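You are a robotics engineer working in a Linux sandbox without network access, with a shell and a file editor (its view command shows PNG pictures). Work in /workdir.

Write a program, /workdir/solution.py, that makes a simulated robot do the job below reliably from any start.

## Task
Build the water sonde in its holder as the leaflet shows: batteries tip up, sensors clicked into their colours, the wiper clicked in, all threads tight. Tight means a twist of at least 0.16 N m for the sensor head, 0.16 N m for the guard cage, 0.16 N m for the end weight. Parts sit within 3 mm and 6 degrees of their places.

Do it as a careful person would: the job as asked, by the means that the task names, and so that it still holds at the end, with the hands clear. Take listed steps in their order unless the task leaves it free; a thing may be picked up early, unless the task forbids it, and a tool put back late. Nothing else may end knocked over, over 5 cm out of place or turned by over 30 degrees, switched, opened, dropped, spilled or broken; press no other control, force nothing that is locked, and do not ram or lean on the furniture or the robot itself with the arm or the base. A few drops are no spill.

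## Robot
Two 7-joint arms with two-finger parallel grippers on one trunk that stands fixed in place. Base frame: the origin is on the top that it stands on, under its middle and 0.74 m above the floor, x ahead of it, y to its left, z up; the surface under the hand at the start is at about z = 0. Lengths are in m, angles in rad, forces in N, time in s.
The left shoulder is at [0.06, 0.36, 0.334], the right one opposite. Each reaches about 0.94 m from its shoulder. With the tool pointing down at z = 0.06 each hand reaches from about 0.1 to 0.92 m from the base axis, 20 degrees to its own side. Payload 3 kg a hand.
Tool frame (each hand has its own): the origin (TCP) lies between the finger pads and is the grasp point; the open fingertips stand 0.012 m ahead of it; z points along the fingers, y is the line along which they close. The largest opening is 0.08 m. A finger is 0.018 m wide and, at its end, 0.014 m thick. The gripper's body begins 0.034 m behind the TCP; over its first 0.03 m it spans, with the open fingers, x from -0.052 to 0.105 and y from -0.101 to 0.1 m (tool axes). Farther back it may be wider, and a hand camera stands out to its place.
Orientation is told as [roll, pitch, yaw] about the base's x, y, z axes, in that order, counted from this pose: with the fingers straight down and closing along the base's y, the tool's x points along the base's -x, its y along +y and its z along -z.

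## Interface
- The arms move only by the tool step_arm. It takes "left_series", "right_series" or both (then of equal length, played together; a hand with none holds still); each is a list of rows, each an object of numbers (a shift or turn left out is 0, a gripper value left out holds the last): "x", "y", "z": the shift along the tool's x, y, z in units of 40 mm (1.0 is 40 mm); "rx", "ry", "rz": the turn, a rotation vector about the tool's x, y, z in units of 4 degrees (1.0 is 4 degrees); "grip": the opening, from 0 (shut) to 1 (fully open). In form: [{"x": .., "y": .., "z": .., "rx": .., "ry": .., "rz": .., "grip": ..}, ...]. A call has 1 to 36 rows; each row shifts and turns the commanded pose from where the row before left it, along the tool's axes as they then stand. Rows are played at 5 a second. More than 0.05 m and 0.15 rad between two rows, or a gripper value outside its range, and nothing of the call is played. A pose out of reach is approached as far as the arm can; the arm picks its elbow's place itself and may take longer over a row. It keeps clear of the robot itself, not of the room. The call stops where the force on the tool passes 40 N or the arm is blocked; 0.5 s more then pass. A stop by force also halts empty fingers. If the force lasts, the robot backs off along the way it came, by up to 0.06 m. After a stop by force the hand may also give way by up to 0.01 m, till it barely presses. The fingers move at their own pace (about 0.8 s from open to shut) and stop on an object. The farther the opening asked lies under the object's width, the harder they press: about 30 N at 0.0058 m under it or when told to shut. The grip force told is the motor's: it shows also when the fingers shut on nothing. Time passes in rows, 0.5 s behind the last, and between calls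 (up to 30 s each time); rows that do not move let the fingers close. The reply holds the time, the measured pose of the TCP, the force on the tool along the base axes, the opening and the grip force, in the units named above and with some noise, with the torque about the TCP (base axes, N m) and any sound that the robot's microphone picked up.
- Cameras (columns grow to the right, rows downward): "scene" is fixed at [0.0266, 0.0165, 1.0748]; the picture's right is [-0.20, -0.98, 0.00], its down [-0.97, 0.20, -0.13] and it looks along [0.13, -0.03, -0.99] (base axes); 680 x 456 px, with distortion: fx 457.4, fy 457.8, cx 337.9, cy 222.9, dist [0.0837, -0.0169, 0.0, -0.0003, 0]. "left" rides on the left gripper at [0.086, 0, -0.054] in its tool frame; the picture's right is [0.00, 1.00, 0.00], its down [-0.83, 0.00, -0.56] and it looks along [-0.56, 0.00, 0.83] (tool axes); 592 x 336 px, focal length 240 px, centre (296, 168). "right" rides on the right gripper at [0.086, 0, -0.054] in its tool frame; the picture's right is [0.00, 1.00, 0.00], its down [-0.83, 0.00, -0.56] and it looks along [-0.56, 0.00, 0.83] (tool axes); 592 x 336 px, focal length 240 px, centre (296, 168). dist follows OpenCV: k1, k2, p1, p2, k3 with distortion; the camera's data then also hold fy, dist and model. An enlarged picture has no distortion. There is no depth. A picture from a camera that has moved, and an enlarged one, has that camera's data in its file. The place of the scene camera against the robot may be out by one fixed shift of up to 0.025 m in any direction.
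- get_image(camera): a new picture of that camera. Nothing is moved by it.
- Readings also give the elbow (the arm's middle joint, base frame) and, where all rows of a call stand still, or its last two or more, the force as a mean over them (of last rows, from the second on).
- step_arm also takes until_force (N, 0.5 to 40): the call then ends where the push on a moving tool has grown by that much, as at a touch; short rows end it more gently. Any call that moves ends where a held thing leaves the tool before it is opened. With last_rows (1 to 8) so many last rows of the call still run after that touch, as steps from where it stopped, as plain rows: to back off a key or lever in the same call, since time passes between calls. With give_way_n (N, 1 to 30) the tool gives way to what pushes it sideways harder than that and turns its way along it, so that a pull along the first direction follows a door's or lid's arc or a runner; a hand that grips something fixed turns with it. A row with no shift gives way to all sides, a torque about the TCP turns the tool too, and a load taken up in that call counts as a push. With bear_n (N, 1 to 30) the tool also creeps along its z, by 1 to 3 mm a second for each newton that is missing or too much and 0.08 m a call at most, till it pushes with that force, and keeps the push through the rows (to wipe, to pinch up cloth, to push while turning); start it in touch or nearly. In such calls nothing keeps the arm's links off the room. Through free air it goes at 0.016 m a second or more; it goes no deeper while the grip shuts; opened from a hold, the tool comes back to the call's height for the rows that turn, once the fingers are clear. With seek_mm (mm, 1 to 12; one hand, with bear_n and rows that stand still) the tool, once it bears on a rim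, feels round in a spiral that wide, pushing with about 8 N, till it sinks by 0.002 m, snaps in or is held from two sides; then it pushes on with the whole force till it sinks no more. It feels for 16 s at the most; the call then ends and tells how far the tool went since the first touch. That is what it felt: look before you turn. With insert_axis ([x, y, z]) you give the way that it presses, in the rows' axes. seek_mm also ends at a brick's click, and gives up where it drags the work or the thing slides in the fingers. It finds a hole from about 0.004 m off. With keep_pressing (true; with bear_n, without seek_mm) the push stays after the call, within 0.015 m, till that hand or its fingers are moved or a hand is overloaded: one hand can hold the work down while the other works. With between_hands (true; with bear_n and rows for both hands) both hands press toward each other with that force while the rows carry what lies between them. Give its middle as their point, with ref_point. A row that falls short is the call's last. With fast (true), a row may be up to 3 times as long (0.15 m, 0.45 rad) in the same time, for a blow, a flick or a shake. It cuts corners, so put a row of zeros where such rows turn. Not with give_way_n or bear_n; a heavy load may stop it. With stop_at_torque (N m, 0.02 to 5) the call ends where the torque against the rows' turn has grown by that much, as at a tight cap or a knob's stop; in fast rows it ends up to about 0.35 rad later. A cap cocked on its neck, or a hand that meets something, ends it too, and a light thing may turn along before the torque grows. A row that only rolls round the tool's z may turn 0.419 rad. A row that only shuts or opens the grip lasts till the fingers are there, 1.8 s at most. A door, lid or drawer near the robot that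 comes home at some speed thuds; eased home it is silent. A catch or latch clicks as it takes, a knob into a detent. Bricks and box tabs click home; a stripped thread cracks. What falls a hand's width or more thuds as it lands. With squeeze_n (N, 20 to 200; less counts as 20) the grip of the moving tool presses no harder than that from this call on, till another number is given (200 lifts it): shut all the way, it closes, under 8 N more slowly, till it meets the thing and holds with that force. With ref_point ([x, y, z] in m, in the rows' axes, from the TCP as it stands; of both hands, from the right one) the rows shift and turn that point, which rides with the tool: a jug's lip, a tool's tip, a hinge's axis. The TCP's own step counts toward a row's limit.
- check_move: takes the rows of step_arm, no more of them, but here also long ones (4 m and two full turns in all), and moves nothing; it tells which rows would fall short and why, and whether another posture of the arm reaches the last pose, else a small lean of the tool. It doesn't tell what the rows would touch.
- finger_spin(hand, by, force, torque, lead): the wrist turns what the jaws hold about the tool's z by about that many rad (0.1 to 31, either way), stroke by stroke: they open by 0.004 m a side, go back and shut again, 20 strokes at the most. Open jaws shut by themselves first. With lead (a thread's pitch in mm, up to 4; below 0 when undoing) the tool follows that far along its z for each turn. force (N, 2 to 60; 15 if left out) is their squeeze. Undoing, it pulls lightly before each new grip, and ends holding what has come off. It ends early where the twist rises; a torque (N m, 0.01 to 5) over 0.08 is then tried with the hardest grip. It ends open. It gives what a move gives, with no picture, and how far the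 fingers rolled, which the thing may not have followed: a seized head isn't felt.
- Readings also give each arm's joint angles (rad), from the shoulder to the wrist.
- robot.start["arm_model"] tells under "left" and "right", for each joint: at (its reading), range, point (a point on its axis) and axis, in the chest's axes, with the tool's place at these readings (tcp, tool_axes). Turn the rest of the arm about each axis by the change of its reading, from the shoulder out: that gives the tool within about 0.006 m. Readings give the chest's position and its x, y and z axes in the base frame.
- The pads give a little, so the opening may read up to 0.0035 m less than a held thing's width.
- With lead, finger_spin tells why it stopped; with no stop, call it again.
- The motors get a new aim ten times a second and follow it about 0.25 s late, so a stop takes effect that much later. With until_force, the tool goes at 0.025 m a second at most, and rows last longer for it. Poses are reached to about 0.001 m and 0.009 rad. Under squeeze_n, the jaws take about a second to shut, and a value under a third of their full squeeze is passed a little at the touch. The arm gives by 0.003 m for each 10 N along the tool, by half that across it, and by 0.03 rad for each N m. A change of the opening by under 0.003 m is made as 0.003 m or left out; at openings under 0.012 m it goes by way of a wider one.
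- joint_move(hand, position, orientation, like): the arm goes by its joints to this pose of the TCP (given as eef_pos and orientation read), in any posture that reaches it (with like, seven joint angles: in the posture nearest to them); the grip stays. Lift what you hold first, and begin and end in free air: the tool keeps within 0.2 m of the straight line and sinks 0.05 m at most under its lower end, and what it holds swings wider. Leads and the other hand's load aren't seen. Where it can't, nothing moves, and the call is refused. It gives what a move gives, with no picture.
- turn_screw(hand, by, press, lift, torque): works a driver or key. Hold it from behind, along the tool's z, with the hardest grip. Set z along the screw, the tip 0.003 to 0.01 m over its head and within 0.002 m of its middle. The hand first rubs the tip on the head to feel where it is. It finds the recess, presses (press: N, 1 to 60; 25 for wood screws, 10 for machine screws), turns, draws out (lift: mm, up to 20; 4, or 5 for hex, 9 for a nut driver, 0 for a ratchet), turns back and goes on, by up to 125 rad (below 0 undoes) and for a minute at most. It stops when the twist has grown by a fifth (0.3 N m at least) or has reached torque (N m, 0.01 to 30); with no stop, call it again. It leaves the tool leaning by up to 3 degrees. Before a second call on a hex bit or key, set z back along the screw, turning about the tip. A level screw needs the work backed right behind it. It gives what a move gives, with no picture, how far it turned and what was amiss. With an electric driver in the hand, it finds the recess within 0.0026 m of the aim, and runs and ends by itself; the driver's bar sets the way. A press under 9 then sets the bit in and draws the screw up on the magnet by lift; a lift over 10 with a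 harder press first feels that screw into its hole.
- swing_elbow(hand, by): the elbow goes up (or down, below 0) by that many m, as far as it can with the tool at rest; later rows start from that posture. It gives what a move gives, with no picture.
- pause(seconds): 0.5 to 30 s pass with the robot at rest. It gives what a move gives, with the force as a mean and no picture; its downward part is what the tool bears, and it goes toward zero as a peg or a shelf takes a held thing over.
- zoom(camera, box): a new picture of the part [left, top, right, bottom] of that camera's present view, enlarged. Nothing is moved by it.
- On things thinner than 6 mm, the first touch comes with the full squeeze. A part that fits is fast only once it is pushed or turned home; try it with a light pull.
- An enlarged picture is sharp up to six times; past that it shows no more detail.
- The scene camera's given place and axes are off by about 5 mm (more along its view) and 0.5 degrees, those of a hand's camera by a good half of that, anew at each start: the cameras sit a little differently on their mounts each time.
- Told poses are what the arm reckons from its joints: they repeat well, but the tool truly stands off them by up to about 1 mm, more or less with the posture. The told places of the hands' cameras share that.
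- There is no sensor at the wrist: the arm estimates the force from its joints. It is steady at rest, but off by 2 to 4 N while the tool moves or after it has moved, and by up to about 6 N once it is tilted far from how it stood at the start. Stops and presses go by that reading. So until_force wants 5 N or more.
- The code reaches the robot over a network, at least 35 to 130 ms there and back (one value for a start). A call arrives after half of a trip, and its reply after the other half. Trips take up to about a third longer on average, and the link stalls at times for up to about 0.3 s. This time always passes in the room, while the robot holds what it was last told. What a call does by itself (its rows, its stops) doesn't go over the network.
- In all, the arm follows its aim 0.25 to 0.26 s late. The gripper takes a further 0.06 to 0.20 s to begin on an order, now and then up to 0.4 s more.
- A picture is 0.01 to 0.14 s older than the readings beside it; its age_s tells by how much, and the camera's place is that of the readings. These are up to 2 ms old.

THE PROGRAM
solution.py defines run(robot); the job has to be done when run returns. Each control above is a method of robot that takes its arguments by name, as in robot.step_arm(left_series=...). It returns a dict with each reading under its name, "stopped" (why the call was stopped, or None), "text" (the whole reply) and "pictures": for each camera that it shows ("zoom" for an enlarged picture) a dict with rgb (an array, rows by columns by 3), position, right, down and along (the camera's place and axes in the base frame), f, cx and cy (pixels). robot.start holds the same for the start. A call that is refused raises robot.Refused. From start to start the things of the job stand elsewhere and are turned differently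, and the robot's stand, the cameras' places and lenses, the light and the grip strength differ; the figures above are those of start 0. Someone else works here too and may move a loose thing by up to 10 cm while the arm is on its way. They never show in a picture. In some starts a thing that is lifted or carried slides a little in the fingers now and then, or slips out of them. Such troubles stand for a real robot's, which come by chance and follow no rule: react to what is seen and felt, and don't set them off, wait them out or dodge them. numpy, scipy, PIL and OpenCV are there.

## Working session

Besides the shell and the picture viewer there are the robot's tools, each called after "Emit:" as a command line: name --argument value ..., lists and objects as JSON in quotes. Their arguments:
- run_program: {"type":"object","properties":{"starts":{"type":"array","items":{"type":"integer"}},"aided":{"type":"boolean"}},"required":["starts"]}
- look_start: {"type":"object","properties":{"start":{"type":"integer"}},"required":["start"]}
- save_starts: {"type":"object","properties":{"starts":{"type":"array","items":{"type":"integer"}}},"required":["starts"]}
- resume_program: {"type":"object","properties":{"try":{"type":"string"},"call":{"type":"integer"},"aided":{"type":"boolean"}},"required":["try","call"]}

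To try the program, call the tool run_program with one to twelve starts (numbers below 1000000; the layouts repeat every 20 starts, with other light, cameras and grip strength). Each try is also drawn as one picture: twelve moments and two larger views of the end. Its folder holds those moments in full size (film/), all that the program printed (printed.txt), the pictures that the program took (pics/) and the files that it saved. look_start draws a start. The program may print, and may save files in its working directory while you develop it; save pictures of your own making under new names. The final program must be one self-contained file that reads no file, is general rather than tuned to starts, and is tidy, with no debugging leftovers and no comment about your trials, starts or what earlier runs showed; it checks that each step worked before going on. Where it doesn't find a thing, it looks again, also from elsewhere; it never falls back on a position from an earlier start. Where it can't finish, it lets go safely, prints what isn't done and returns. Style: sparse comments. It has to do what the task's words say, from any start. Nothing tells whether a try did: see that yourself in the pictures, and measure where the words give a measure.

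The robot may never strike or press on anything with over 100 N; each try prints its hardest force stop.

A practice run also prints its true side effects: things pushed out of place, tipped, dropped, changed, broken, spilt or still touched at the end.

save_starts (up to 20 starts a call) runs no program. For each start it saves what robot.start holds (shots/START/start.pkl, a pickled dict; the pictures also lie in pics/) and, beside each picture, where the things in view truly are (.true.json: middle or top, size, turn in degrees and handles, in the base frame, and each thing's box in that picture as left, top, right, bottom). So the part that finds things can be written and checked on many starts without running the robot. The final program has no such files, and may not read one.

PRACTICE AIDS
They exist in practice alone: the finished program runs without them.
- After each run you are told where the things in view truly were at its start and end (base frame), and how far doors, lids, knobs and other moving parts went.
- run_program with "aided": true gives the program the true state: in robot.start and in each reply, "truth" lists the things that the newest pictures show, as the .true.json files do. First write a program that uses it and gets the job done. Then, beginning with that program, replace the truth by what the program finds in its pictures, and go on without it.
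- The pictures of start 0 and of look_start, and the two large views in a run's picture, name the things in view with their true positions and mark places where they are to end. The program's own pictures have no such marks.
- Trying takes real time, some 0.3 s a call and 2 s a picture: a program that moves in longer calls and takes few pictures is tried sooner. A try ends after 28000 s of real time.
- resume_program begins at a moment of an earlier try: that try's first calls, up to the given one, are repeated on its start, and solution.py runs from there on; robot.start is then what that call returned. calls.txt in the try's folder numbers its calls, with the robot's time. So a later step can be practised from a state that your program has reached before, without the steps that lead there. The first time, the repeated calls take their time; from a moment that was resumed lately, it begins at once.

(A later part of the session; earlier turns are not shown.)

```bash
cd /workdir && cat src/d_arm.py src/e_world.py
```

```text
# ---------------------------------------------------------------- the arms' geometry

class Chain:
    """Kinematics of one arm, for many postures at once."""

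    def __init__(self, model, chest):
        self.at = np.array(model["at"])
        self.low, self.high = np.array(model["range"]).T
        self.points, self.axes = np.array(model["point"]) + chest, unit(np.array(model["axis"]))
        self.tcp = np.array(model["tcp"]) + chest
        self.tool = Rotation.from_matrix(np.array(model["tool_axes"]).T).as_matrix()
        self.crosses = np.array([np.cross(np.eye(3), axis) for axis in self.axes])
        self.shoulder = self.points[0]

    def forward(self, q):
        """The tool's place and axes, and each joint's point and axis."""
        change = np.atleast_2d(q) - self.at
        r, shift = np.eye(3)[None], np.zeros((len(change), 3))
        points, axes = np.empty((2, len(change), 7, 3))
        for j, cross in enumerate(self.crosses):
            points[:, j], axes[:, j] = r @ self.points[j] + shift, r @ self.axes[j]
            t = change[:, j, None, None]
            r = r @ (np.eye(3) + np.sin(t) * cross + (1 - np.cos(t)) * (cross @ cross))
            shift = points[:, j] - r @ self.points[j]
        return r @ self.tcp + shift, r @ self.tool, points, axes

    def pose(self, q):
        p, r, _, _ = self.forward(q)
        return Pose(p[0], r[0])

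    def solve(self, poses, q, rounds=8, wrap=False):
        """Postures near q for these poses, and which of them are sound."""
        goal_p, goal_r = np.array([pose.p for pose in poses]), np.array([pose.r for pose in poses])
        q = np.array(np.broadcast_to(q, (len(poses), 7)))
        low, high = self.low + 0.02, self.high - 0.02
        for _ in range(rounds):
            p, r, points, axes = self.forward(q)
            error = np.hstack([goal_p - p, 0.4 * rotvec(goal_r @ r.transpose(0, 2, 1))])
            rates = np.concatenate([np.cross(axes, p[:, None] - points), 0.4 * axes], 2)
            step = (rates @ np.linalg.solve(rates.transpose(0, 2, 1) @ rates + 1e-4 * np.eye(6), error[..., None]))[..., 0]
            q += step / np.maximum(abs(step).max(1, keepdims=True) / 0.5, 1)
            q[:, :6] = np.clip(q[:, :6], low[:6], high[:6])
        if wrap:
            middle = (low[6] + high[6]) / 2
            q[:, 6] = (q[:, 6] - middle + np.pi) % (2 * np.pi) - np.pi + middle
        return q, (np.linalg.norm(error, axis=1) < 1e-3) & (self.room(q) > 0.06)

    def room(self, q):
        return np.minimum(q - self.low, self.high - q).min(-1)

    def postures(self, poses, swivels=(0.0, 0.7, -0.7, 1.4, -1.4)):
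        """Sound postures for the poses with the elbow in several places, and the index of each one's pose."""
        index = np.repeat(np.arange(len(poses)), len(swivels))
        swivel = np.tile(swivels, len(poses))
        wrist = np.array([pose(-0.2 * Z) for pose in poses])[index] - self.shoulder
        q = np.tile([0.0, 0.3, 0.0, 2.2, 0.0, 0.7, 0.0], (len(index), 1))
        q[:, 0], q[:, 2] = np.arctan2(wrist[:, 1], wrist[:, 0]) * self.axes[0, 2] - 0.8 * swivel, swivel
        _, r, _, axes = self.forward(q)
        goal = np.array([pose.r[:, 1] for pose in poses])[index]
        q[:, 6] = np.arctan2((np.cross(r[:, :, 1], goal) * axes[:, 6]).sum(1), (r[:, :, 1] * goal).sum(1))
        q, sound = self.solve([poses[k] for k in index], q, 14, wrap=True)
        return q[sound], index[sound]

    def strain(self, q):
        """A cost for awkward postures."""
        return 0.25 * abs(q[..., 2]) + 0.15 * abs(q[..., 4]) + 4 * np.maximum(0.3 - self.room(q), 0)

    def balls(self, q):
        """The tool's place and axes, and the centres of the balls that enclose the links."""
        p, r, points, axes = self.forward(q)
        upper, elbow, wrist, last, along = points[:, 2], points[:, 3], points[:, 4], points[:, 6], r[:, :, 2]
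        fore = axes[:, 4] * np.sign(((wrist - elbow) * axes[:, 4]).sum(1, keepdims=True))
        centres = [points[:, 0] + (upper - points[:, 0]) * t for t in (0.4, 0.6, 0.8)]
        centres += [elbow + axes[:, 3] * t for t in (-0.06, 0, 0.06)]
        centres += [wrist - fore * t for t in (0.31, 0.25, 0.19)]
        centres += [wrist - fore * t + axes[:, 5] * s for t in (0.13, 0.07) for s in (-0.06, 0, 0.06)]
        centres += [wrist + axes[:, 5] * s for s in (-0.065, 0, 0.065)]
        centres += [last - along * t for t in (0.15, 0.11, 0.07, 0.035)]
        return p, r, np.stack(centres, 1)


BALL_RADII = np.array([72] * 3 + [68] * 3 + [66] * 3 + [48] * 6 + [58] * 3 + [52, 52, 50, 50]) * MM
FOREARM, OPEN = 9, 0.08
HAND_BODY = [Box((-32, -102, -150), (32, 102, -34), "any"), Box((-53, -22, -80), (0, 22, -34), "any"),
             Box((0, -25, -110), (106, 25, -34), "any")]
POST = [Drum(0, 45, 51, "any"), Drum(45, 90, 42, "any"), Box((-90, -29, 88), (77, 29, 110), "any"),
        Drum(110, 780, 15, "any"), Box((-20, -50, 690), (50, 50, 780), "any")]
ARM_BASE = [Drum(0, 150, 78, "any"), Box((-160, -100, 0), (0, 100, 140), "any"), Drum(150, 250, 70, "any")]


def hand_solids(opening):
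    half = opening / 2 / MM
    fingers = [Box((-9, s * half, -8), (9, s * (half + 14), 12), "any") for s in (-1, 1)]
    fingers += [Box((-10, s * (half + 3), -26), (10, s * (half + 25), -8), "any") for s in (-1, 1)]
    return fingers + [Box((-12, -half - 30, -34), (12, half + 30, -26), "any")] + HAND_BODY


def skin_of(solids, step):
    return np.vstack([solid.skin(step) for solid in solids])


def ball_skins(centres, radii):
    k = np.arange(60) + 0.5
    z = 1 - k / 30
    sphere = np.stack([np.sqrt(1 - z * z) * np.cos(2.4 * k), np.sqrt(1 - z * z) * np.sin(2.4 * k), z], 1)
    return centres[:, None] + np.reshape(radii, (-1, 1, 1)) * sphere


def hand_slack(p, r, opening, points):
    """For each tool pose, the least room between the hand and the points, beyond what each piece must keep."""
    solids = hand_solids(opening)
    centres, halves = (np.float32([getattr(s, name) for s in solids]) for name in ("centre", "half"))
    keep = np.array([0.001] * 4 + [0.003] + [0.006] * len(HAND_BODY))
    slack = np.full(len(p), 0.06)
    for at in range(0, len(p), 12):
        here = slice(at, at + 12)
        near = points[((points > p[here].min(0) - 0.19) & (points < p[here].max(0) + 0.19)).all(1)]
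        if len(near):
            local = np.float32(r[here].transpose(0, 2, 1) @ (near[None] - p[here, None]).transpose(0, 2, 1))
            for centre, half, margin in zip(centres, halves, keep):
                out = np.maximum(abs(local - centre[:, None]) - half[:, None], 0)
                slack[here] = np.minimum(slack[here], np.sqrt((out * out).sum(1).min(1)) - margin)
    return slack


class Obstacles:
    """What one arm has to keep clear of, as points."""

    def __init__(self, chain, points):
        base = np.vstack([skin_of(ARM_BASE, 0.02), Drum(260, 400, 100, "any").skin(0.02)]) + chain.shoulder * [1, 1, 0]
        self.chain, self.points = chain, np.vstack([points, base])
        self.others, self.all = cKDTree(points), cKDTree(self.points)

    def slack(self, q, opening, load=None, floor=0.0):
        """For each posture, the room to spare; below 0 it is too close. The load is in the tool's frame."""
        p, r, balls = self.chain.balls(q)
        gaps = np.hstack([self.others.query(balls[:, :FOREARM], distance_upper_bound=0.15)[0],
                          self.all.query(balls[:, FOREARM:], distance_upper_bound=0.15)[0]])
        slack = (np.minimum(gaps, balls[:, :, 2]) - BALL_RADII).min(1) - 0.008
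        low = skin_of(hand_solids(opening), 1.0)
        if load is not None:
            carried = p[:, None] + load @ r.transpose(0, 2, 1)
            slack = np.minimum(slack, self.all.query(carried, distance_upper_bound=0.07)[0].min(1) - 0.005)
            low = np.vstack([low, load])
        heights = (p[:, 2, None] + r[:, 2] @ low.T).min(1) - floor
        slack = np.minimum(slack, np.where(heights < 0, heights, np.inf))
        live = slack > -0.005
        slack[live] = np.minimum(slack[live], hand_slack(p[live], r[live], opening, self.points))
        return slack

    def follow(self, q, ways, opening, load=None):
        """Takes each posture through its way, a list of poses. Returns the last postures and the least slacks."""
        slack, q = np.full(len(q), np.inf), np.array(q)
        for poses in zip(*ways):
            live = np.flatnonzero(slack > 0)
            if len(live):
                q[live], sound = self.chain.solve([poses[k] for k in live], q[live], 5)
                slack[live] = np.minimum(slack[live], np.where(sound, self.slack(q[live], opening, load), -1))
        return q, slack

    def stops(self, start, goal, tight):
        """Postures worth passing through between these two."""
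        nodes, shifts = [], [Z * rise for rise in (0.05, 0.12, 0.22)]
        shifts += [0.07 * side + Z * rise for side in circle(6) for rise in (0.03, 0.16)] * tight
        for q in (start, goal, (start + goal) / 2):
            shifted, sound = self.chain.solve([self.chain.pose(q).moved(shift) for shift in shifts], q, 10)
            nodes += list(shifted[sound])
        for first, roll in itertools.product(np.linspace(start[0], goal[0], 4), (start[6], goal[6])):
            nodes += [np.array([first, lean, 0, bend, 0, np.pi - lean - bend, roll]) for lean, bend in ((-0.55, 2.45), (-0.1, 2.0))]
        return np.array(nodes)

    def route(self, start, goal, opening, load, banned=()):
        """Postures from start to goal between which the joints can move evenly, or None. Wide berths come first."""
        chain, both = self.chain, np.array([start, goal])
        ends, end_slacks = chain.forward(both)[0], self.slack(both, opening, load)
        solid = np.vstack([skin_of(hand_solids(opening), 1.0)] + ([] if load is None else [load]))
        floor = min([0.09] + [chain.pose(q)(solid)[:, 2].min() - 0.012 for q in both])

        def free(q, growth, berth):
            apart = np.linalg.norm(chain.forward(q)[0][:, None] - ends, axis=2)
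            return self.slack(q, opening, load, floor) >= np.minimum((end_slacks + growth * apart).min(1), berth) - 0.003

        def passable(a, b, *rule):
            t = np.linspace(0, 1, 3 + int((abs(b - a) * [14, 14, 10, 12, 6, 6, 4]).max() * 1.6))[:, None]
            q = a + (b - a) * t
            p = chain.forward(q)[0]
            if np.linalg.norm(p - p[0] - (p[-1] - p[0]) * t, axis=1).max() > 0.17 or p[:, 2].min() < p[[0, -1], 2].min() - 0.04:
                return False
            return all(free(q[k::3], *rule).all() for k in (1, 2, 0))

        for tight, rule in ((False, (0.15, 0.025)), (True, (0.08, 0.015)), (True, (0.0, 0.004))):
            nodes = self.stops(start, goal, tight)
            nodes = np.vstack([both, nodes[free(nodes, *rule)]])
            costs = abs(nodes[:, None] - nodes).max(2) + 0.7
            for a, b in banned:
                costs[np.ix_(abs(nodes - a).max(1) < 0.1, abs(nodes - b).max(1) < 0.1)] = np.inf
            checked = set()
            for _ in range(200):
                total, before = dijkstra(costs, indices=0, return_predecessors=True)
                if not np.isfinite(total[1]):
                    break
                way = [1]
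                while way[0] != 0:
                    way.insert(0, before[way[0]])
                for leg in zip(way, way[1:]):
                    if leg not in checked and not passable(nodes[leg[0]], nodes[leg[1]], *rule):
                        costs[leg] = np.inf
                        break
                    checked.add(leg)
                else:
                    return list(nodes[way[1:]])
        return None


# ---------------------------------------------------------------- driving an arm

class Slipped(Trouble):
    """The held part is gone."""


class Refused(Trouble):
    """The robot would not make a move."""


class Arm:
    def __init__(self, link, name):
        self.link, self.name = link, name
        self.chain = Chain(link.model[name], np.array(link.readings["chest position"]))
        self.aim = self.pose
        self.mount = Pose(np.zeros(3))
        self.part = self.way = None
        self.dead_ends = []      # postures to which no route was found

    def reading(self, what):
        return np.array(self.link.readings[f"{self.name}_{what}"], float)

    @property
    def pose(self):
        return Pose(self.reading("eef_pos"), Rotation.from_euler("xyz", self.reading("orientation")).as_matrix() @ DOWN)

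    @property
    def q(self):
        return self.reading("joint angles")

    @property
    def width(self):
        return float(self.reading("width"))

    @property
    def load(self):
        return None if self.part is None else self.part.hold(self.part.kind.skin[::3])

    def skin(self, q=None, opening=None):
        """Points on the arm, the hand and what it holds."""
        p, r, balls = self.chain.balls(self.q if q is None else q)
        axis = self.chain.forward(self.q if q is None else q)[3][0, 1]
        centres = np.vstack([balls[0], self.chain.shoulder + np.outer([-0.06, 0, 0.06], axis)])
        solids = hand_solids(self.width if opening is None else opening)
        hand = [skin_of(solids[:5], 0.005), skin_of(solids[5:], 0.012)] + ([] if self.part is None else [self.load])
        return np.vstack([ball_skins(centres, np.append(BALL_RADII, [0.07] * 3)).reshape(-1, 3),
                          skin_of(ARM_BASE, 0.02) + self.chain.shoulder * [1, 1, 0], Pose(p[0], r[0])(np.vstack(hand))])

    def command(self, control, aim, **arguments):
        """Runs a control that moves this arm and keeps track of the commanded pose."""
        reply = self.link.call(control, **arguments)
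        pose = self.pose
        free = norm(self.reading("force")) < 7
        astray = free and (norm(pose.p - aim.p) > 0.003 or norm(rotvec(pose.r.T @ aim.r)) > 0.03)
        self.aim = pose if reply["stopped"] or "bear_n" in arguments or astray else aim
        for arm in self.link.arms:
            if arm.part is not None and ("left the tool" in (reply["stopped"] or "") or arm.width < 0.004):
                part = arm.disown()
                part.lose(upset=True)
                raise Slipped(f"the {part.name} left the {arm.name} hand")
        return reply

    def disown(self):
        part, self.part = self.part, None
        part.pose, part.hold = self.pose @ part.hold, None
        return part

    def rows(self, rows, aim=None, **options):
        return self.command("step_arm", aim or self.aim, **{self.name + "_series": rows}, **options)

    def move(self, goal, step=0.02, rest=0, **options):
        """Goes straight to a pose. Returns the last reply."""
        whole = rotvec(self.aim.r.T @ goal.r)
        count = max(1, int(np.ceil(max(norm(goal.p - self.aim.p) / step, norm(whole) / 0.12))))
        shift, spin = (goal.p - self.aim.p) / count, turn(whole / count)
        for done in range(0, count, 33):
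            aim, rows = self.aim, []
            for _ in range(min(33, count - done)):
< truncated 23 characters >p.append(shift @ aim.r / 0.04, np.degrees(whole / count) / 4)
                rows.append(dict(zip(("x", "y", "z", "rx", "ry", "rz"), row.tolist())))
                aim = Pose(aim.p + shift, aim.r @ spin)
            reply = self.rows(rows + [{"x": 0.0}] * rest, aim, **options)
            if reply["stopped"]:
                break
        return reply

    def go(self, goal, step=0.02, **options):
        """Goes straight to a pose through free air."""
        for _ in range(2):
            reply = self.move(goal, step, **options)
            if norm(self.pose.p - goal.p) < 0.004:
                return
            if norm(self.reading("force")) > 8:
                break
        raise Trouble(f"the {self.name} hand did not get there: {reply['stopped'] or 'out of reach'}")

    def settle(self, goal):
        """Trims the place to a fraction of a millimetre."""
        for _ in range(3):
            error = goal.p - self.pose.p
            if norm(error - goal.axis * (error @ goal.axis)) < 0.0004 and norm(error) < 0.001:
                break
            self.move(self.aim.moved(0.8 * error))

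    def roll(self, by, step=0.3, **options):
        count = max(1, int(np.ceil(abs(by) / step)))
        return self.rows([{"rz": float(np.degrees(by / count) / 4)}] * count, self.aim @ upright(0 * Z, by), **options)

    def close(self, squeeze=200):
        self.rows([{"grip": 0.0}] + [{"x": 0.0}] * 2, squeeze_n=squeeze)

    def open(self, opening):
        for _ in range(3):
            if abs(self.width - opening) < 0.0025:
                return
            self.rows([{"grip": float(np.clip(opening / OPEN, 0, 1))}, {"x": 0.0}], squeeze_n=200)
        raise Trouble(f"the {self.name} fingers are stuck")

    def swing_to(self, q):
        goal = self.chain.pose(q)
        reply = self.command("joint_move", goal, hand=self.name, position=goal.p.tolist(), like=q.tolist(),
                             orientation=Rotation.from_matrix(goal.r @ DOWN).as_euler("xyz").tolist())
        if norm(self.pose.p - goal.p) > 0.01:
            raise Trouble(f"the {self.name} arm was stopped: {reply['stopped']}")

    def look(self, points):
        """A picture from the hand's camera, enlarged round these points."""
        whole = self.link.hand_view(self.name, self.pose)
        pixels = np.clip(whole.project(points), 0, whole.size)
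        low, high = pixels.min(0) - 8, pixels.max(0) + 8
        half = whole.size / 2 * np.clip(((high - low) / whole.size).max(), 0.2, 1)
        middle = np.clip((low + high) / 2, half, whole.size - half)
        return self.zoom(np.append(middle - half, middle + half))

    def zoom(self, box):
        reply = self.link.call("zoom", camera=self.name, box=np.round(box).astype(int).tolist())
        return self.view_of(reply["pictures"]["zoom"])

    def view_of(self, picture):
        view = View.of(picture)
        view.eye = view.eye @ self.mount
        fingers = hand_solids(self.width)[:5]
        view.screens.append((fingers, self.pose))
        for solid in fingers[:4]:
            view.hide(self.pose(solid.skin(1.0)), 0.002)
        return view


class Link:
    """The robot's controls and its latest readings."""

    def __init__(self, robot):
        self.robot, self.readings, self.sounds = robot, robot.start, ""
        self.model = robot.start["arm_model"]
        self.cameras = {name: View.of(robot.start["pictures"][name]) for name in HANDS}
        self.arms = [Arm(self, name) for name in HANDS]
        self.mounts = {arm.name: arm.pose.inverse() @ self.cameras[arm.name].eye for arm in self.arms}

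    def call(self, control, **arguments):
        try:
            reply = getattr(self.robot, control)(**arguments)
        except self.robot.Refused as refusal:
            raise Refused(str(refusal)) from None
        if "left_eef_pos" in reply:
            self.readings = reply
            self.sounds += str(reply.get("heard") or "")
        return reply

    def hand_view(self, name, pose):
        """The geometry of a hand camera's view with the tool at that pose."""
        first = self.cameras[name]
        return View(first.rgb, pose @ self.mounts[name], first.f, first.centre)


# ---------------------------------------------------------------- the things on the table

TABLE_MIDDLE, TABLE_HALF = np.array([0.42, 0.0]), np.array([0.41, 0.68])
FOUND, SURE = 0.5, 0.62


@dataclass(eq=False)
class Thing:
    name: str
    kind: Kind
    carrier: "Thing" = None  # what it is built onto
    seats: tuple = ()        # its possible places in the carrier's frame, in mm
    joint: str = "push"      # or "click" or "thread"
    pose: Pose = None        # None while it is not found
    hold: Pose = None        # its pose in the tool's frame while a hand has it
    seat: Pose = None        # the seat that it was put in
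    lost_at: np.ndarray = None
    upset: bool = False      # it may have fallen over
    misfit: bool = False     # it is in its seat, but has to come out again
    built: bool = False

    def lose(self, upset=False):
        self.lost_at, self.upset = self.middle, self.upset or upset
        self.pose, self.seat, self.misfit = None, None, False

    @property
    def offsets(self):
        """How far from its axis the TCP may hold it, so that the fingers miss its neighbours in the sonde."""
        return (0.003, -0.003) if norm(self.seats[0][:2]) > 0 else (0.0,)

    @property
    def middle(self):
        return self.pose(self.kind.middle)

    @property
    def skin(self):
        return self.pose(self.kind.skin)


def spins(kind, period):
    count = max(1, int(np.ceil(period * kind.size / (2 * kind.step))))
    return [turn(Z * period * k / count) for k in range(count)]


def standing(kind, floor=0.0, end=1):
    r = np.eye(3) if end > 0 else turn(X * np.pi)
    return [Pose(Z * (floor + (end < 0) * kind.length), spin @ r) for spin in spins(kind, kind.period)]


def lying(kind, floor=0.0):
    if not kind.lying:
        return []
    low, high = np.array(kind.lying) * MM
    r = turn(X * np.arccos((high - low) / kind.length))
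    return [Pose(Z * (floor + low), spin @ r) for spin in spins(kind, 2 * np.pi)]


def cued(view, kind, places, height):
    """The places round which the kind's cue colour shows."""
    cue = np.uint8(view.odds[LOOKS[kind.cue]].reshape(view.hidden.shape) > 128) & (1 - view.hidden)
    apart = cv2.distanceTransform(1 - cv2.morphologyEx(cue, cv2.MORPH_OPEN, np.ones((3, 3), np.uint8)), cv2.DIST_L2, 3)
    spots = places * [1, 1, 0] + Z * height
    depth = view.eye.local(spots)[:, 2]
    return places[(apart.ravel()[view.cells(spots)[:, 0]] * depth / view.f < 0.7 * kind.size) & (depth > 0.03)
                  & (abs(view.project(spots) - view.size / 2) < view.size / 2).all(1)]


def find_leaflet(views):
    """The leaflet's face, by the line that it draws on the mat with its foot and its flanks."""
    front = np.outer(np.linspace(-0.2, 0.2, 20), Y)
    flanks = np.array([[0, y, z] for y in (-0.21, 0.21) for z in np.linspace(0.01, 0.1, 8)]) @ LEAFLET_LEAN.T
    rim, outward = np.vstack([front, flanks]), np.vstack([np.tile(-X, (20, 1)), np.sign(flanks) * Y * 2])
    mats = [np.where(view.hidden.ravel(), np.nan, view.odds[LOOKS["mat"]] / np.float32(255)) for view in views]
    pose, score = upright(np.append(TABLE_MIDDLE, 0)), 0.0
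    for reach, step, yaws in ((0.55, 0.014, np.arange(-0.36, 0.37, 0.06)), (0.024, 0.004, np.arange(-0.06, 0.061, 0.015))):
        places, fits = grid_round(pose.p, reach, step), []
        for r in (turn(Z * yaw) @ pose.r for yaw in yaws):
            steps = [mat[view.cells(places, (rim + step * outward) @ r.T)] - mat[view.cells(places, (rim - step * outward) @ r.T)]
                     for view, mat in zip(views, mats)]
            scores = np.nan_to_num(np.fmax.reduce(steps)).mean(1)
            fits.append((scores.max(), Pose(places[scores.argmax()], r)))
        score, pose = max(fits, key=lambda fit: fit[0])
    return score, Pose(pose.p, pose.r @ LEAFLET_LEAN)


class World:
    """What is known of the table."""

    def __init__(self):
        self.leaflet, self.holder = Thing("leaflet", LEAFLET), Thing("holder", HOLDER)
        self.blocks = [Thing("block", BLOCKS[1]) for _ in range(2)]
        self.housing = Thing("battery housing", HOUSING, self.holder, [8 * Z])
        self.capsule = Thing("drying capsule", CAPSULE, self.housing, [40 * Z])
        self.batteries = [Thing("battery", BATTERY, self.housing, CELL_HOLES + 40 * Z) for _ in CELL_HOLES]
        self.head = Thing("sensor head", HEAD, self.housing, [62.4 * Z], "thread")
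        self.sensors = [Thing(colour + " sensor", kind, self.head, [hole + 46.9 * Z], "click")
                        for colour, kind, hole in zip(SENSOR_COLOURS, SENSORS, SENSOR_HOLES)]
        self.wiper = Thing("wiper", WIPER, self.head, [46.9 * Z], "click")
        self.cage = Thing("guard cage", CAGE, self.head, [46.6 * Z], "thread")
        self.weight = Thing("end weight", WEIGHT, self.cage, [90.8 * Z], "thread")
        self.parts = [self.housing, self.capsule, *self.batteries, self.head, *self.sensors, self.wiper, self.cage, self.weight]
        self.things = [self.leaflet, self.holder, *self.blocks, self.head, self.housing, self.cage, self.weight,
                       self.capsule, *self.sensors, *self.batteries, self.wiper]

    def placed(self, but=()):
        return [t for t in self.things if t.pose is not None and t.hold is None and t not in but]

    def sonde(self):
        return [self.holder] + [part for part in self.parts if part.seat is not None]

    def free_seats(self, part):
        taken = [other.seat.p for other in self.sonde() if other.kind is part.kind and other is not part]
        return [seat * MM for seat in part.seats if all(norm(seat * MM - p) > MM for p in taken)]

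    def shift(self, thing, pose):
        """Corrects a thing's pose, and those of all that is built onto it."""
        change, thing.pose = pose @ thing.pose.inverse(), pose
        for part in self.sonde():
            if part.carrier is thing:
                self.shift(part, change @ part.pose)

    @contextmanager
    def at_turn_of(self, part):
        """Within this, things stand as they will when it is the part's turn."""
        earlier = [(other, other.pose) for other in self.parts[:self.parts.index(part)] if other.seat is None]
        for other, _ in earlier:
            other.seat = Pose(self.free_seats(other)[0])
            other.pose = other.carrier.pose @ other.seat
        try:
            yield
        finally:
            for other, pose in earlier:
                other.seat, other.pose = None, pose

    def block_under(self, point):
        return next((b for b in self.blocks if b.pose is not None and self.covers(b, point[None])[0]), None)

    @staticmethod
    def covers(support, places):
        return (abs(support.pose.local(places))[:, :2] < support.kind.bodies[0].half[:2]).all(1)

    def hide(self, view, things):
        for thing in things:
            if thing not in self.blocks:
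                view.hide(thing.skin[::2], 0.002)

    def find(self, view, thing, middle, reach, anyhow=True):
        """The best fit (score, pose) of a thing within reach of a point: resting as it usually does, or anyhow."""
        kind = thing.kind
        places = grid_round(middle * [1, 1, 0], reach, kind.step)
        places = places[(abs(places[:, :2] - TABLE_MIDDLE) < TABLE_HALF).all(1)]
        rests = []
        for block in (b for b in self.blocks if b.pose is not None and b is not thing):
            over, top = self.covers(block, places), block.kind.length
            if kind is CAPSULE or kind in SENSORS:
                rests.append((standing(kind, HOLE_FLOOR), places[over], top))
            if kind.lying and kind.size < 0.06:
                rests.append((lying(kind, top), places[over], top))
            places = places[~over]
        rests += [(standing(kind, 0.0, end), places, -1) for end in kind.stands] + [(lying(kind), places, -1)]
        alike = reach > 0.05 and kind in (WIPER, CAGE, WEIGHT)
        bare = view.without([b.skin for b in self.blocks if b.pose is not None]) if alike else view
        fits = [(0.0, None)]
        for poses, places, cut in rests:
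            if poses and len(places) and (anyhow or self.usual(kind, poses[0], cut)):
                seen = bare if cut < 0 else view
                places = cued(seen, kind, places, poses[0](kind.middle)[2])
                fits += search(seen, kind, poses, places, kind.step, cut) if len(places) else []
        return max(fits, key=lambda fit: fit[0])

    @staticmethod
    def usual(kind, pose, cut):
        return abs(pose.axis[2]) < 0.5 and cut < 0 if kind in (WIPER, CAGE) else pose.axis[2] > 0.5

    def best(self, views, thing, middle=None, reach=0.7, anyhow=True):
        """The best fit (score, pose) in any of the views. The usual rests come first unless the thing was upset."""
        if thing is self.leaflet:
            return find_leaflet(views)
        for every in [True] if thing.upset else [False, True][:1 + anyhow]:
            score, pose = max((self.find(view, thing, view.eye.p if middle is None else middle, reach, every) for view in views),
                              key=lambda fit: fit[0])
            if score > SURE:
                break
        return score, pose

    def spot(self, views, things):
        """Looks over whole views for these things. Returns those that are missing or in doubt."""
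        for thing in things:
            thing.pose = None
        views, doubtful = [view.without([]) for view in views], []
        for view in views:
            self.hide(view, self.placed())
        for anyhow, least in ((False, SURE), (True, FOUND)):
            for thing in (t for t in self.things if t in things and t.pose is None):
                score, pose = self.best(views, thing, anyhow=anyhow)
                if anyhow and (score < SURE or not thing.upset):
                    doubtful.append(thing)
                if score > least:
                    thing.pose = pose
                    for view in views:
                        self.hide(view, [thing])
                    if thing is self.capsule and (block := self.block_under(thing.middle)):
                        block.kind = BLOCKS[0]
        return doubtful

    def points(self, but=()):
        """Points on all that stands on the table, on the shelf room behind the leaflet and on the wall."""
        if self.leaflet.pose is None:
            return Box((400, -600, 0), (900, 600, 280), "any").skin(0.03)
        foot = upright(self.leaflet.pose.p, self.leaflet.pose.yaw)
        back = foot(Pose([0.193, 0, 0], LEAFLET_LEAN.T)(LEAFLET.skin[::4]))
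        behind = skin_of([Box((130, -700, 0), (240, 700, 140), "any"), Box((240, -900, 0), (240, 900, 900), "any")], 0.03)
        return np.vstack([back, behind + X * foot.p[0]] + [thing.skin for thing in self.placed(but)])
```

```bash
cd /workdir && cat src/f_bench.py src/g_plan.py
```

```text
# ---------------------------------------------------------------- moving about and looking

PARK = np.array([-1.3, -0.55, 0.0, 2.4, 0.0, 1.29, -0.8])
POST_SKIN = skin_of(POST, 0.01)
# Places of a hand's camera for a view of the table: x, y toward the hand's own side, z, and the hand's yaw.
LOOKOUTS = [(0.3, 0.27, 0.65, 0.0), (0.45, 0.05, 0.55, np.pi), (0.35, 0.52, 0.55, 0.0), (0.45, 0.35, 0.55, np.pi / 2)]
TILES = [(left, top, left + 240, top + 136) for left in (58, 294) for top in (0, 132)]


def viewpoint(point, yaw, height):
    """A pose with the fingers down at that height, from which the hand's camera has the point well in view."""
    pose = from_above([point[0], point[1], height], yaw)
    return pose.moved(pose.r[:, 0] * (0.53 * (height + 0.054 - point[2]) - 0.086))


def fit_mount(world, views):
    """The holder's pose, and the error that these views of it share."""
    fits = [(view, *world.find(view, world.holder, world.holder.middle, 0.03)) for view in views]
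    fits = [(view, pose) for view, score, pose in fits if score > FOUND]
    if len(fits) < 3:
        raise Trouble("the holder was not seen from enough sides")
    rates = np.vstack([np.hstack([np.eye(2), -view.eye.r[:2]]) for view, _ in fits])
    solution = np.linalg.lstsq(rates, np.hstack([pose.p[:2] for _, pose in fits]), rcond=0.05)[0]
    shift = Pose(solution[2:])
    for view in views:
        view.eye = view.eye @ shift
    pose = Pose(np.append(solution[:2], 0), fits[0][1].r)
    pose, share, mount = fit_edges(views, HOLDER, pose, [3, 3, 0, 0, 0, 3], reach=4, mount_slack=[4] * 3 + [0.6] * 3)
    if share < 0.4:
        raise Trouble("the views of the holder disagree")
    return pose, shift @ mount


class Bench:
    """The two arms at the table."""

    def __init__(self, robot):
        self.link, self.world = Link(robot), World()
        self.arms = self.link.arms

    def other(self, arm):
        return self.arms[1 - self.arms.index(arm)]

    def obstacles(self, arm, other_q=None, but=()):
        return Obstacles(arm.chain, np.vstack([POST_SKIN, self.other(arm).skin(other_q), self.world.points(but)]))

    def travel(self, arm, q):
        """Takes the arm to a posture, round whatever is in the way."""
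        banned = []
        while len(banned) < 6:
            way = self.obstacles(arm).route(arm.q, q, arm.width, arm.load, banned)
            if way is None:
                break
            try:
                for step in way:
                    leg = arm.q, step
                    arm.swing_to(step)
                self.link.call("pause", seconds=0.5)
                return
            except Refused:
                banned.append(leg)
        arm.dead_ends.append(q)
        raise Trouble(f"the {arm.name} arm finds no way")

    def park(self, arm):
        if norm(arm.pose.p - arm.chain.pose(PARK).p) > 0.03:
            self.travel(arm, PARK)

    def visit(self, arm, poses):
        """Goes to the handiest of these poses in free air. Returns whether one could be reached."""
        q, _ = arm.chain.postures(poses)
        if len(q):
            q = q[self.obstacles(arm).slack(q, arm.width, arm.load) > 0.015]
        if len(q):
            self.travel(arm, q[(arm.chain.strain(q) + 0.2 * abs(q - arm.q).max(1)).argmin()])
        return len(q) > 0

    def overview(self, arm, lookout):
        """A view of the table from a lookout, or None."""
        x, y, z, yaw = lookout
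        eye = np.array([x, y * np.sign(arm.chain.shoulder[1]), z])
        axes = [from_above(eye, yaw + aside).r @ turn(Y * np.radians(20)) for aside in (0.0, 0.15, -0.15)]
        if not self.visit(arm, [Pose(eye - r @ self.link.mounts[arm.name].p, r) for r in axes]):
            return None
        view = table_view([arm.zoom(box) for box in TILES])
        for solid in POST[:3]:
            view.hide(solid.skin(1.0))
        for each in self.arms:
            view.hide(ARM_BASE[0].skin(1.0) + each.chain.shoulder * [1, 1, 0])
        return view

    def calibrate(self, arm):
        """Finds how the hand's camera sits on its mount, from views of the holder on all sides."""
        holder, views = self.world.holder, []
        for yaw, height in ((-np.pi, 0.24), (-np.pi, 0.14), (-np.pi / 2, 0.14), (0, 0.14), (0, 0.24), (np.pi / 2, 0.24)):
            if self.visit(arm, [viewpoint(holder.middle, yaw + aside, height) for aside in (0, 0.3, -0.3)]):
                views.append(arm.look(holder.skin))
                views[-1].screens += [(t.kind.bodies, t.pose) for t in self.world.placed([holder])]
        holder.pose, mount = fit_mount(self.world, views)
        arm.mount = arm.mount @ mount

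    def survey(self, things, rounds=1):
        """Looks over the table for these things, from at least so many lookouts and from more while one is in doubt."""
        views = []
        for number, lookout in enumerate(LOOKOUTS, 1):
            for arm in self.arms:
                with suppress(Trouble):
                    if self.world.leaflet.pose is not None:
                        self.park(self.other(arm))
                    views += filter(None, [self.overview(arm, lookout)])
            if views and number >= min(rounds, len(LOOKOUTS)):
                things = self.world.spot(views, things)
                if not things or number > 1 and all(thing.pose is not None for thing in things):
                    return

    def search(self, part, rounds):
        """Finds a part that is not where it was: first near that place, then anywhere."""
        world = self.world
        for yaw in (0, np.pi / 2, -np.pi / 2)[:2 * (part.lost_at is not None)]:
            arm = self.arms[int(part.lost_at[1] < 0)]
            self.park(self.other(arm))
            middle = part.lost_at * [1, 1, 0]
            if self.visit(arm, [viewpoint(middle, yaw + aside, 0.33) for aside in (0, 0.5, -0.5, np.pi)]):
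                view = arm.look(middle + circle(8) * 0.15)
                view.hide(POST[0].skin(1.0))
                world.hide(view, world.placed())
                score, pose = world.best([view], part, middle, 0.14)
                if score > SURE:
                    part.pose = pose
                    return
        self.survey(world.blocks + [other for other in world.parts if other.seat is None], rounds)
        if part.pose is None:
            raise Trouble(f"the {part.name} is nowhere to be seen")


# ---------------------------------------------------------------- planning grasps

RISE, DETOUR = 0.095, 3.0
YAWS = np.arange(24) * np.pi / 12
ORIGIN = Pose(np.zeros(3))
# Leans of the tool about its x and y in degrees, from the plainest grasps to the last resorts.
LEANS = [sorted({(a * x, b * y) for x, y in tier for a in (1, -1) for b in (1, -1)})
         for tier in ([(0, 0)], [(0, 12)], [(0, 22), (15, 0)], [(0, 32), (15, 15), (25, 0)], [(0, 42), (25, 15), (20, 30)])]


@dataclass
class Way:
    """A straight move of a tool from free air to where it works."""
    start: Pose
    end: Pose
    opening: float
    cost: float = 0.0
    hold: Pose = None
    seat: Pose = None
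    arm: Arm = None
    q: np.ndarray = None     # the posture at the start

    @property
    def poses(self):
        return [self.start.moved((self.end.p - self.start.p) * t) for t in np.linspace(0, 1, 5)]


def clear_of(points, ways, back=0.0):
    """The ways on which the hand keeps clear of these points at their end, or so far before it."""
    if not ways:
        return []
    p = np.array([way.end.p + back * unit(way.start.p - way.end.p) for way in ways])
    return list(itertools.compress(ways, hand_slack(p, np.array([way.end.r for way in ways]), ways[0].opening, points) > 0))


def passable(arm, obstacles, ways, load=None):
    """The ways that the arm can take, with their postures, the best first."""
    if not (ways := clear_of(obstacles.points, ways)):
        return []
    q, index = arm.chain.postures([way.start for way in ways])
    last, slack = obstacles.follow(q, [ways[k].poses for k in index], ways[0].opening, load)
    costs = np.maximum(arm.chain.strain(q), arm.chain.strain(last)) + 0.03 * abs(q - arm.q).max(1)
    costs += 60 * np.maximum(0.012 - slack, 0) + sum(2.0 * (abs(q - dead)[:, :4].max(1) < 0.3) for dead in arm.dead_ends)
    found = [replace(ways[k], arm=arm, q=q[i], cost=ways[k].cost + costs[i]) for i, k in enumerate(index) if slack[i] > 0]
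    return sorted(found, key=lambda way: way.cost)


def held_width(kind, hold):
    """The part's width between the pads; 0 if they would barely meet it."""
    heights = np.arange(0, kind.length, MM / 2)
    x, _, z = hold(np.outer(heights, Z)).T
    between = heights[(abs(x) < 0.007) & (z > -0.008) & (z < 0.0095)]
    return kind.width(between[2], between[-3]) if len(between) > 5 else 0.0


def by_top(hold):
    return hold.axis[2] < -0.7 and abs(hold.axis[1]) < 0.1


def grasps(kind, pose, offset=0.0, lean=(0, 0), gap=0.02):
    """Ways down to a part that rests at this pose: to its upper end if it stands, else to its side."""
    if abs(pose.axis[2]) > 0.7:
        at = kind.grip if pose.axis[2] > 0 else min(kind.sides[0] * MM, 0.02)
        spots = [(pose, at, pose.yaw + yaw, 0.0) for yaw in (YAWS[::12] if kind is WIPER else YAWS)] * (lean[0] == 0)
    else:
        ends = [pose] + [pose @ Pose(Z * kind.length, DOWN)] * (kind is CAGE)
        spots = [(end, side * MM, np.arctan2(end.axis[1], end.axis[0]) + about, 0.1 * about + 0.05 * k)
                 for end in ends for k, side in enumerate(kind.sides) for about in (0, np.pi)]
    skin, leaning = pose(kind.skin), Pose(X * offset, turn(np.radians([*lean, 0])))
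    floor, ways = max(skin[:, 2].min(), 0.0) + 0.0012, []
    for shallow in (0.0, 0.004, 0.008):
        for end, at, yaw, cost in spots:
            tool = from_above(end(Z * at), yaw) @ leaning
            low = tool(skin_of(hand_solids(min(kind.width(at, at) + gap, OPEN))[:2], 1.0))[:, 2].min()
            tool = tool.moved(-max((floor - low) / -tool.axis[2], shallow) * tool.axis)
            hold = tool.inverse() @ end
            if not kind.period:
                across = unit(np.cross(Y, hold.axis))
                hold.r = np.array([across, np.cross(hold.axis, across), hold.axis]).T
            if width := held_width(kind, hold):
                cost += 0.015 * norm(lean) + 25 * max(0.02 - gap, 0)
                ways.append(Way(tool.moved(Z * RISE), tool, min(width + gap, OPEN), cost, hold))
        if ways := clear_of(skin, clear_of(skin, ways), 0.015):
            break
    return ways


def takings(kind, hold, offset=0.0):
    """Ways for a second hand to the top of a part that the first has by this hold, in the part's frame."""
    ways = [replace(way, start=way.end.moved(0.055 * Z)) for way in grasps(kind, ORIGIN, offset, gap=0.026)]
    return clear_of(hold.local(skin_of(hand_solids(held_width(kind, hold) + 0.012), 0.008)), ways)


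class Planner(Bench):
    def plan_pick(self, part, any_hold=False):
        """The best way to pick the part up, and the style of that grasp."""
        rooms = [(arm, self.obstacles(arm, PARK, [part])) for arm in self.arms]
        offsets = part.offsets if part.pose.axis[2] > 0.7 and not any_hold else (0.0,)
        plans = []
        for leans, gap in itertools.product(LEANS, (0.02, 0.009)):
            for (arm, obstacles), offset, lean in itertools.product(rooms, offsets, leans):
                for way in passable(arm, obstacles, grasps(part.kind, part.pose, offset, lean, gap))[:6]:
                    sequel = 0.0 if any_hold else self.sequel(arm, part, way.hold)
                    plans.append((replace(way, cost=way.cost + sequel), (offset, lean, gap)))
                    if sequel < DETOUR:
                        break
            if any(way.cost < (0.6 if any_hold else 1.1) for way, _ in plans):
                break
        if all(way.cost == np.inf for way, _ in plans):
            raise Trouble(f"no hand can get at the {part.name}")
        return min(plans, key=lambda plan: plan[0].cost)

    def sequel(self, arm, part, hold):
        """The cost of what follows a grasp: putting the part in, handing it over, or moving it to take it anew."""
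        if entry := self.plan_entry(arm, part, hold):
            return entry.cost
        if takings(part.kind, hold):
            return 0.5
        return DETOUR if part.seat is None and self.world.block_under(part.middle) is None else np.inf

    def pick_cost(self, part, any_hold=False):
        with suppress(Trouble):
            return self.plan_pick(part, any_hold)[0].cost
        return np.inf

    def plan_entry(self, arm, part, hold):
        """The best way to put a part that is held like this into a seat, or None. A cell may be let go early."""
        if not by_top(hold):
            return None
        kind, carrier = part.kind, part.carrier.pose
        obstacles = self.obstacles(arm, PARK, [part])
        top = max(thing.skin[:, 2].max() for thing in self.world.sonde() if thing is not part)
        yaws = np.arange(0, 6, kind.period) if kind in (HOUSING, WIPER) else YAWS
        for early in (0.0, 0.008, 0.017) if kind in (BATTERY, CAPSULE) else (0.0,):
            ways = []
            for point, yaw in itertools.product(self.world.free_seats(part), yaws):
                seat = upright(point, yaw)
                end = carrier @ seat @ hold.inverse()
                camera_outside = end.r[:, 0] @ carrier.r @ unit(point * [1, 1, 0])
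                ways.append(Way(end.moved(Z * max(top + 0.018 - carrier(point)[2], 0.045)), end.moved(Z * early),
                                held_width(kind, hold) + 0.007, 50 * early - 0.2 * camera_outside, hold, seat))
            for way in passable(arm, obstacles, ways):
                return way
        return None

    def plan_touch(self, arm, part):
        """A way for the fingertips onto the top of a seated part."""
        kind, carrier = part.kind, part.carrier.pose
        home = carrier @ part.seat
        spot = home(Z * (kind.length + 0.012)) + 0.004 * carrier.r @ unit(part.seat.p * [1, 1, 0])
        rise, opening = part.pose.p[2] - home.p[2] + 0.014, 0.04 * (kind.width(0, kind.length) > 0.04)
        ways = [Way(from_above(spot + Z * rise, yaw), from_above(spot, yaw), opening) for yaw in carrier.yaw + YAWS]
        for way in passable(arm, self.obstacles(arm, PARK, [part] + [part.carrier] * (kind is WEIGHT)), ways)[:1]:
            return way
        raise Trouble(f"the {arm.name} hand cannot get at the seated {part.name}")

    def plan_strokes(self, part, sense):
        """A way onto a part that rests on its thread, and the angle through which the wrist is free to roll there."""
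        point, plans = (part.carrier.pose @ part.seat)(Z * (part.kind.grip + 0.0015)), []
        opening = part.kind.width(0, part.kind.length) + 0.014
        for arm in self.arms:
            chain, obstacles = arm.chain, self.obstacles(arm, PARK, [part])
            rolls = spaced(chain.low[6] + 0.2, chain.high[6] - 0.2, 0.12)
            for q in chain.postures([from_above(point, 0.0)])[0]:
                rolls = rolls[::int(sense * np.sign((rolls[1] - rolls[0]) * chain.forward(q)[3][0, 6] @ -Z))]
                turned = np.column_stack([np.tile(q[:6], (len(rolls), 1)), rolls])
                free = obstacles.slack(turned, opening) > 0
                run = max((list(run) for ok, run in itertools.groupby(range(len(rolls)), free.__getitem__) if ok), key=len, default=[])
                if len(run) > 4:
                    end = chain.pose(turned[run[0]])
                    start = end.moved(Z * 0.05)
                    above, sound = chain.solve([start], turned[run[0]])
                    sweep = abs(rolls[run[-1]] - rolls[run[0]])
                    if sound[0] and obstacles.slack(above, opening)[0] > 0:
                        cost = chain.strain(turned[len(rolls) // 2]) + 0.1 * abs(above[0, :6] - arm.q[:6]).max() + 3 / sweep
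                        plans.append((Way(start, end, opening, cost, arm=arm, q=above[0]), sweep))
        if not plans:
            raise Trouble(f"no hand has room to turn the {part.name}")
        return min(plans, key=lambda plan: plan[0].cost)

    def plan_handover(self, giver, part):
        """The giver's posture for a handover in free air, and the taker's way."""
        taker, kind = self.other(giver), part.kind
        options = [ways for offset in part.offsets if (ways := takings(kind, part.hold, offset))]
        options = [(entry.cost, ways) for ways in options if (entry := self.plan_entry(taker, part, ways[0].hold))]
        if not options:
            raise Trouble(f"the {taker.name} hand cannot take over the {part.name}")
        ways, side = min(options, key=lambda option: option[0])[1], np.sign(taker.chain.shoulder[1])
        axes = [turn(Z * bearing) @ turn(X * -side * tilt) for tilt in (0.5, 0.9, 1.3) for bearing in (0, 0.6, -0.6)]
        poses = [Pose(np.array(middle) - r @ kind.middle, r @ turn(Z * roll)) for r in axes for roll in YAWS[::3]
                 for middle in itertools.product((0.28, 0.4), (-0.22, 0.0, 0.22), (0.18, 0.26, 0.36))]
        poses = [pose for pose in poses if (pose.r @ part.hold.r.T)[:, 2] @ (side * Y - Z) > 0.5]
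        q, index = giver.chain.postures([pose @ part.hold.inverse() for pose in poses])
        costs = giver.chain.strain(q) + np.array([2 * poses[k].p[2] + 0.3 * angle(poses[k].axis, Z) for k in index])
        room, plans, tried = self.obstacles(giver, PARK), [], set()
        for i in np.argsort(costs):
            pose, tool = poses[index[i]], giver.chain.pose(q[i])
            if index[i] in tried or room.slack(q[i][None], giver.width + 0.012, giver.load, 0.09)[0] < 0.015:
                continue
            tried.add(index[i])
            placed = [replace(way, start=pose @ way.start, end=pose @ way.end) for way in ways[::1 + len(ways) // 12]]
            for way in passable(taker, self.obstacles(taker, q[i]), placed)[:1]:
                there = taker.chain.solve([way.end], way.q)[0][0]
                out = Way(tool, tool.moved(-0.06 * tool.axis), giver.width + 0.012)
                if self.obstacles(giver, there).follow(q[i][None], [out.poses], out.opening)[1][0] > 0:
                    plans.append((costs[i] + way.cost, q[i], way))
            if len(plans) > 5 or len(tried) > 60:
                break
        if not plans:
            raise Trouble(f"the hands find no room to pass the {part.name}")
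        return min(plans, key=lambda plan: plan[0])[1:]

    def rests(self, arm, part):
        """Ways to put the held part down on a roomy part of the table: upright if held by its top, else as it rested."""
        obstacles, ways = self.obstacles(arm, PARK), []
        axes = swing(part.hold.axis, Z) if by_top(part.hold) else part.pose.r @ part.hold.r.T
        solid = np.vstack([part.hold(part.kind.skin), skin_of(hand_solids(arm.width), 1.0)])
        spots = np.array(list(itertools.product(spaced(0.24, 0.56, 0.04), spaced(-0.45, 0.45, 0.05), [0.02])))
        shoulders = np.min([np.linalg.norm((spots - each.chain.shoulder)[:, :2], axis=1) for each in self.arms], 0)
        rooms = np.minimum(obstacles.all.query(spots)[0], 0.11) - 0.6 * np.maximum(0.35 - shoulders, 0)
        for k, yaw in itertools.product(np.argsort(-rooms)[:16], YAWS[::3]):
            r = turn(Z * yaw) @ axes
            end = Pose((spots[k] - r @ arm.load.mean(0)) * [1, 1, 0] - Z * (solid @ r[2]).min(), r)
            ways.append(Way(end.moved(Z * RISE), end.moved(Z * MM), min(arm.width + 0.014, OPEN), -10 * rooms[k]))
        return passable(arm, obstacles, ways, arm.load)

    def plan_detour(self, arm, part):
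        """A way to put the held part down where a good hold can be had when its turn comes."""
        plans = []
        for way in self.rests(arm, part)[:80:8]:
            with self.world.at_turn_of(part):
                plans.append((self.pick_cost(replace(part, pose=way.end.moved(-Z * MM) @ part.hold, hold=None)), way))
            if plans[-1][0] < 1.1:
                break
        if all(cost >= DETOUR for cost, _ in plans):
            raise Trouble(f"there is no better place for the {part.name}")
        return min(plans, key=lambda plan: plan[0])[1]

    def crowded(self):
        """The parts beside the holder that will be hard to get at once the sonde stands there, with that cost."""
        world, costs = self.world, {}
        for part in world.placed(world.sonde()):
            if part in world.parts[1:] and not world.block_under(part.middle) and norm(part.middle - world.holder.middle) < 0.2:
                with world.at_turn_of(part):
                    costs[part] = self.pick_cost(part)
        return {part: cost for part, cost in costs.items() if cost > 1.8}
```

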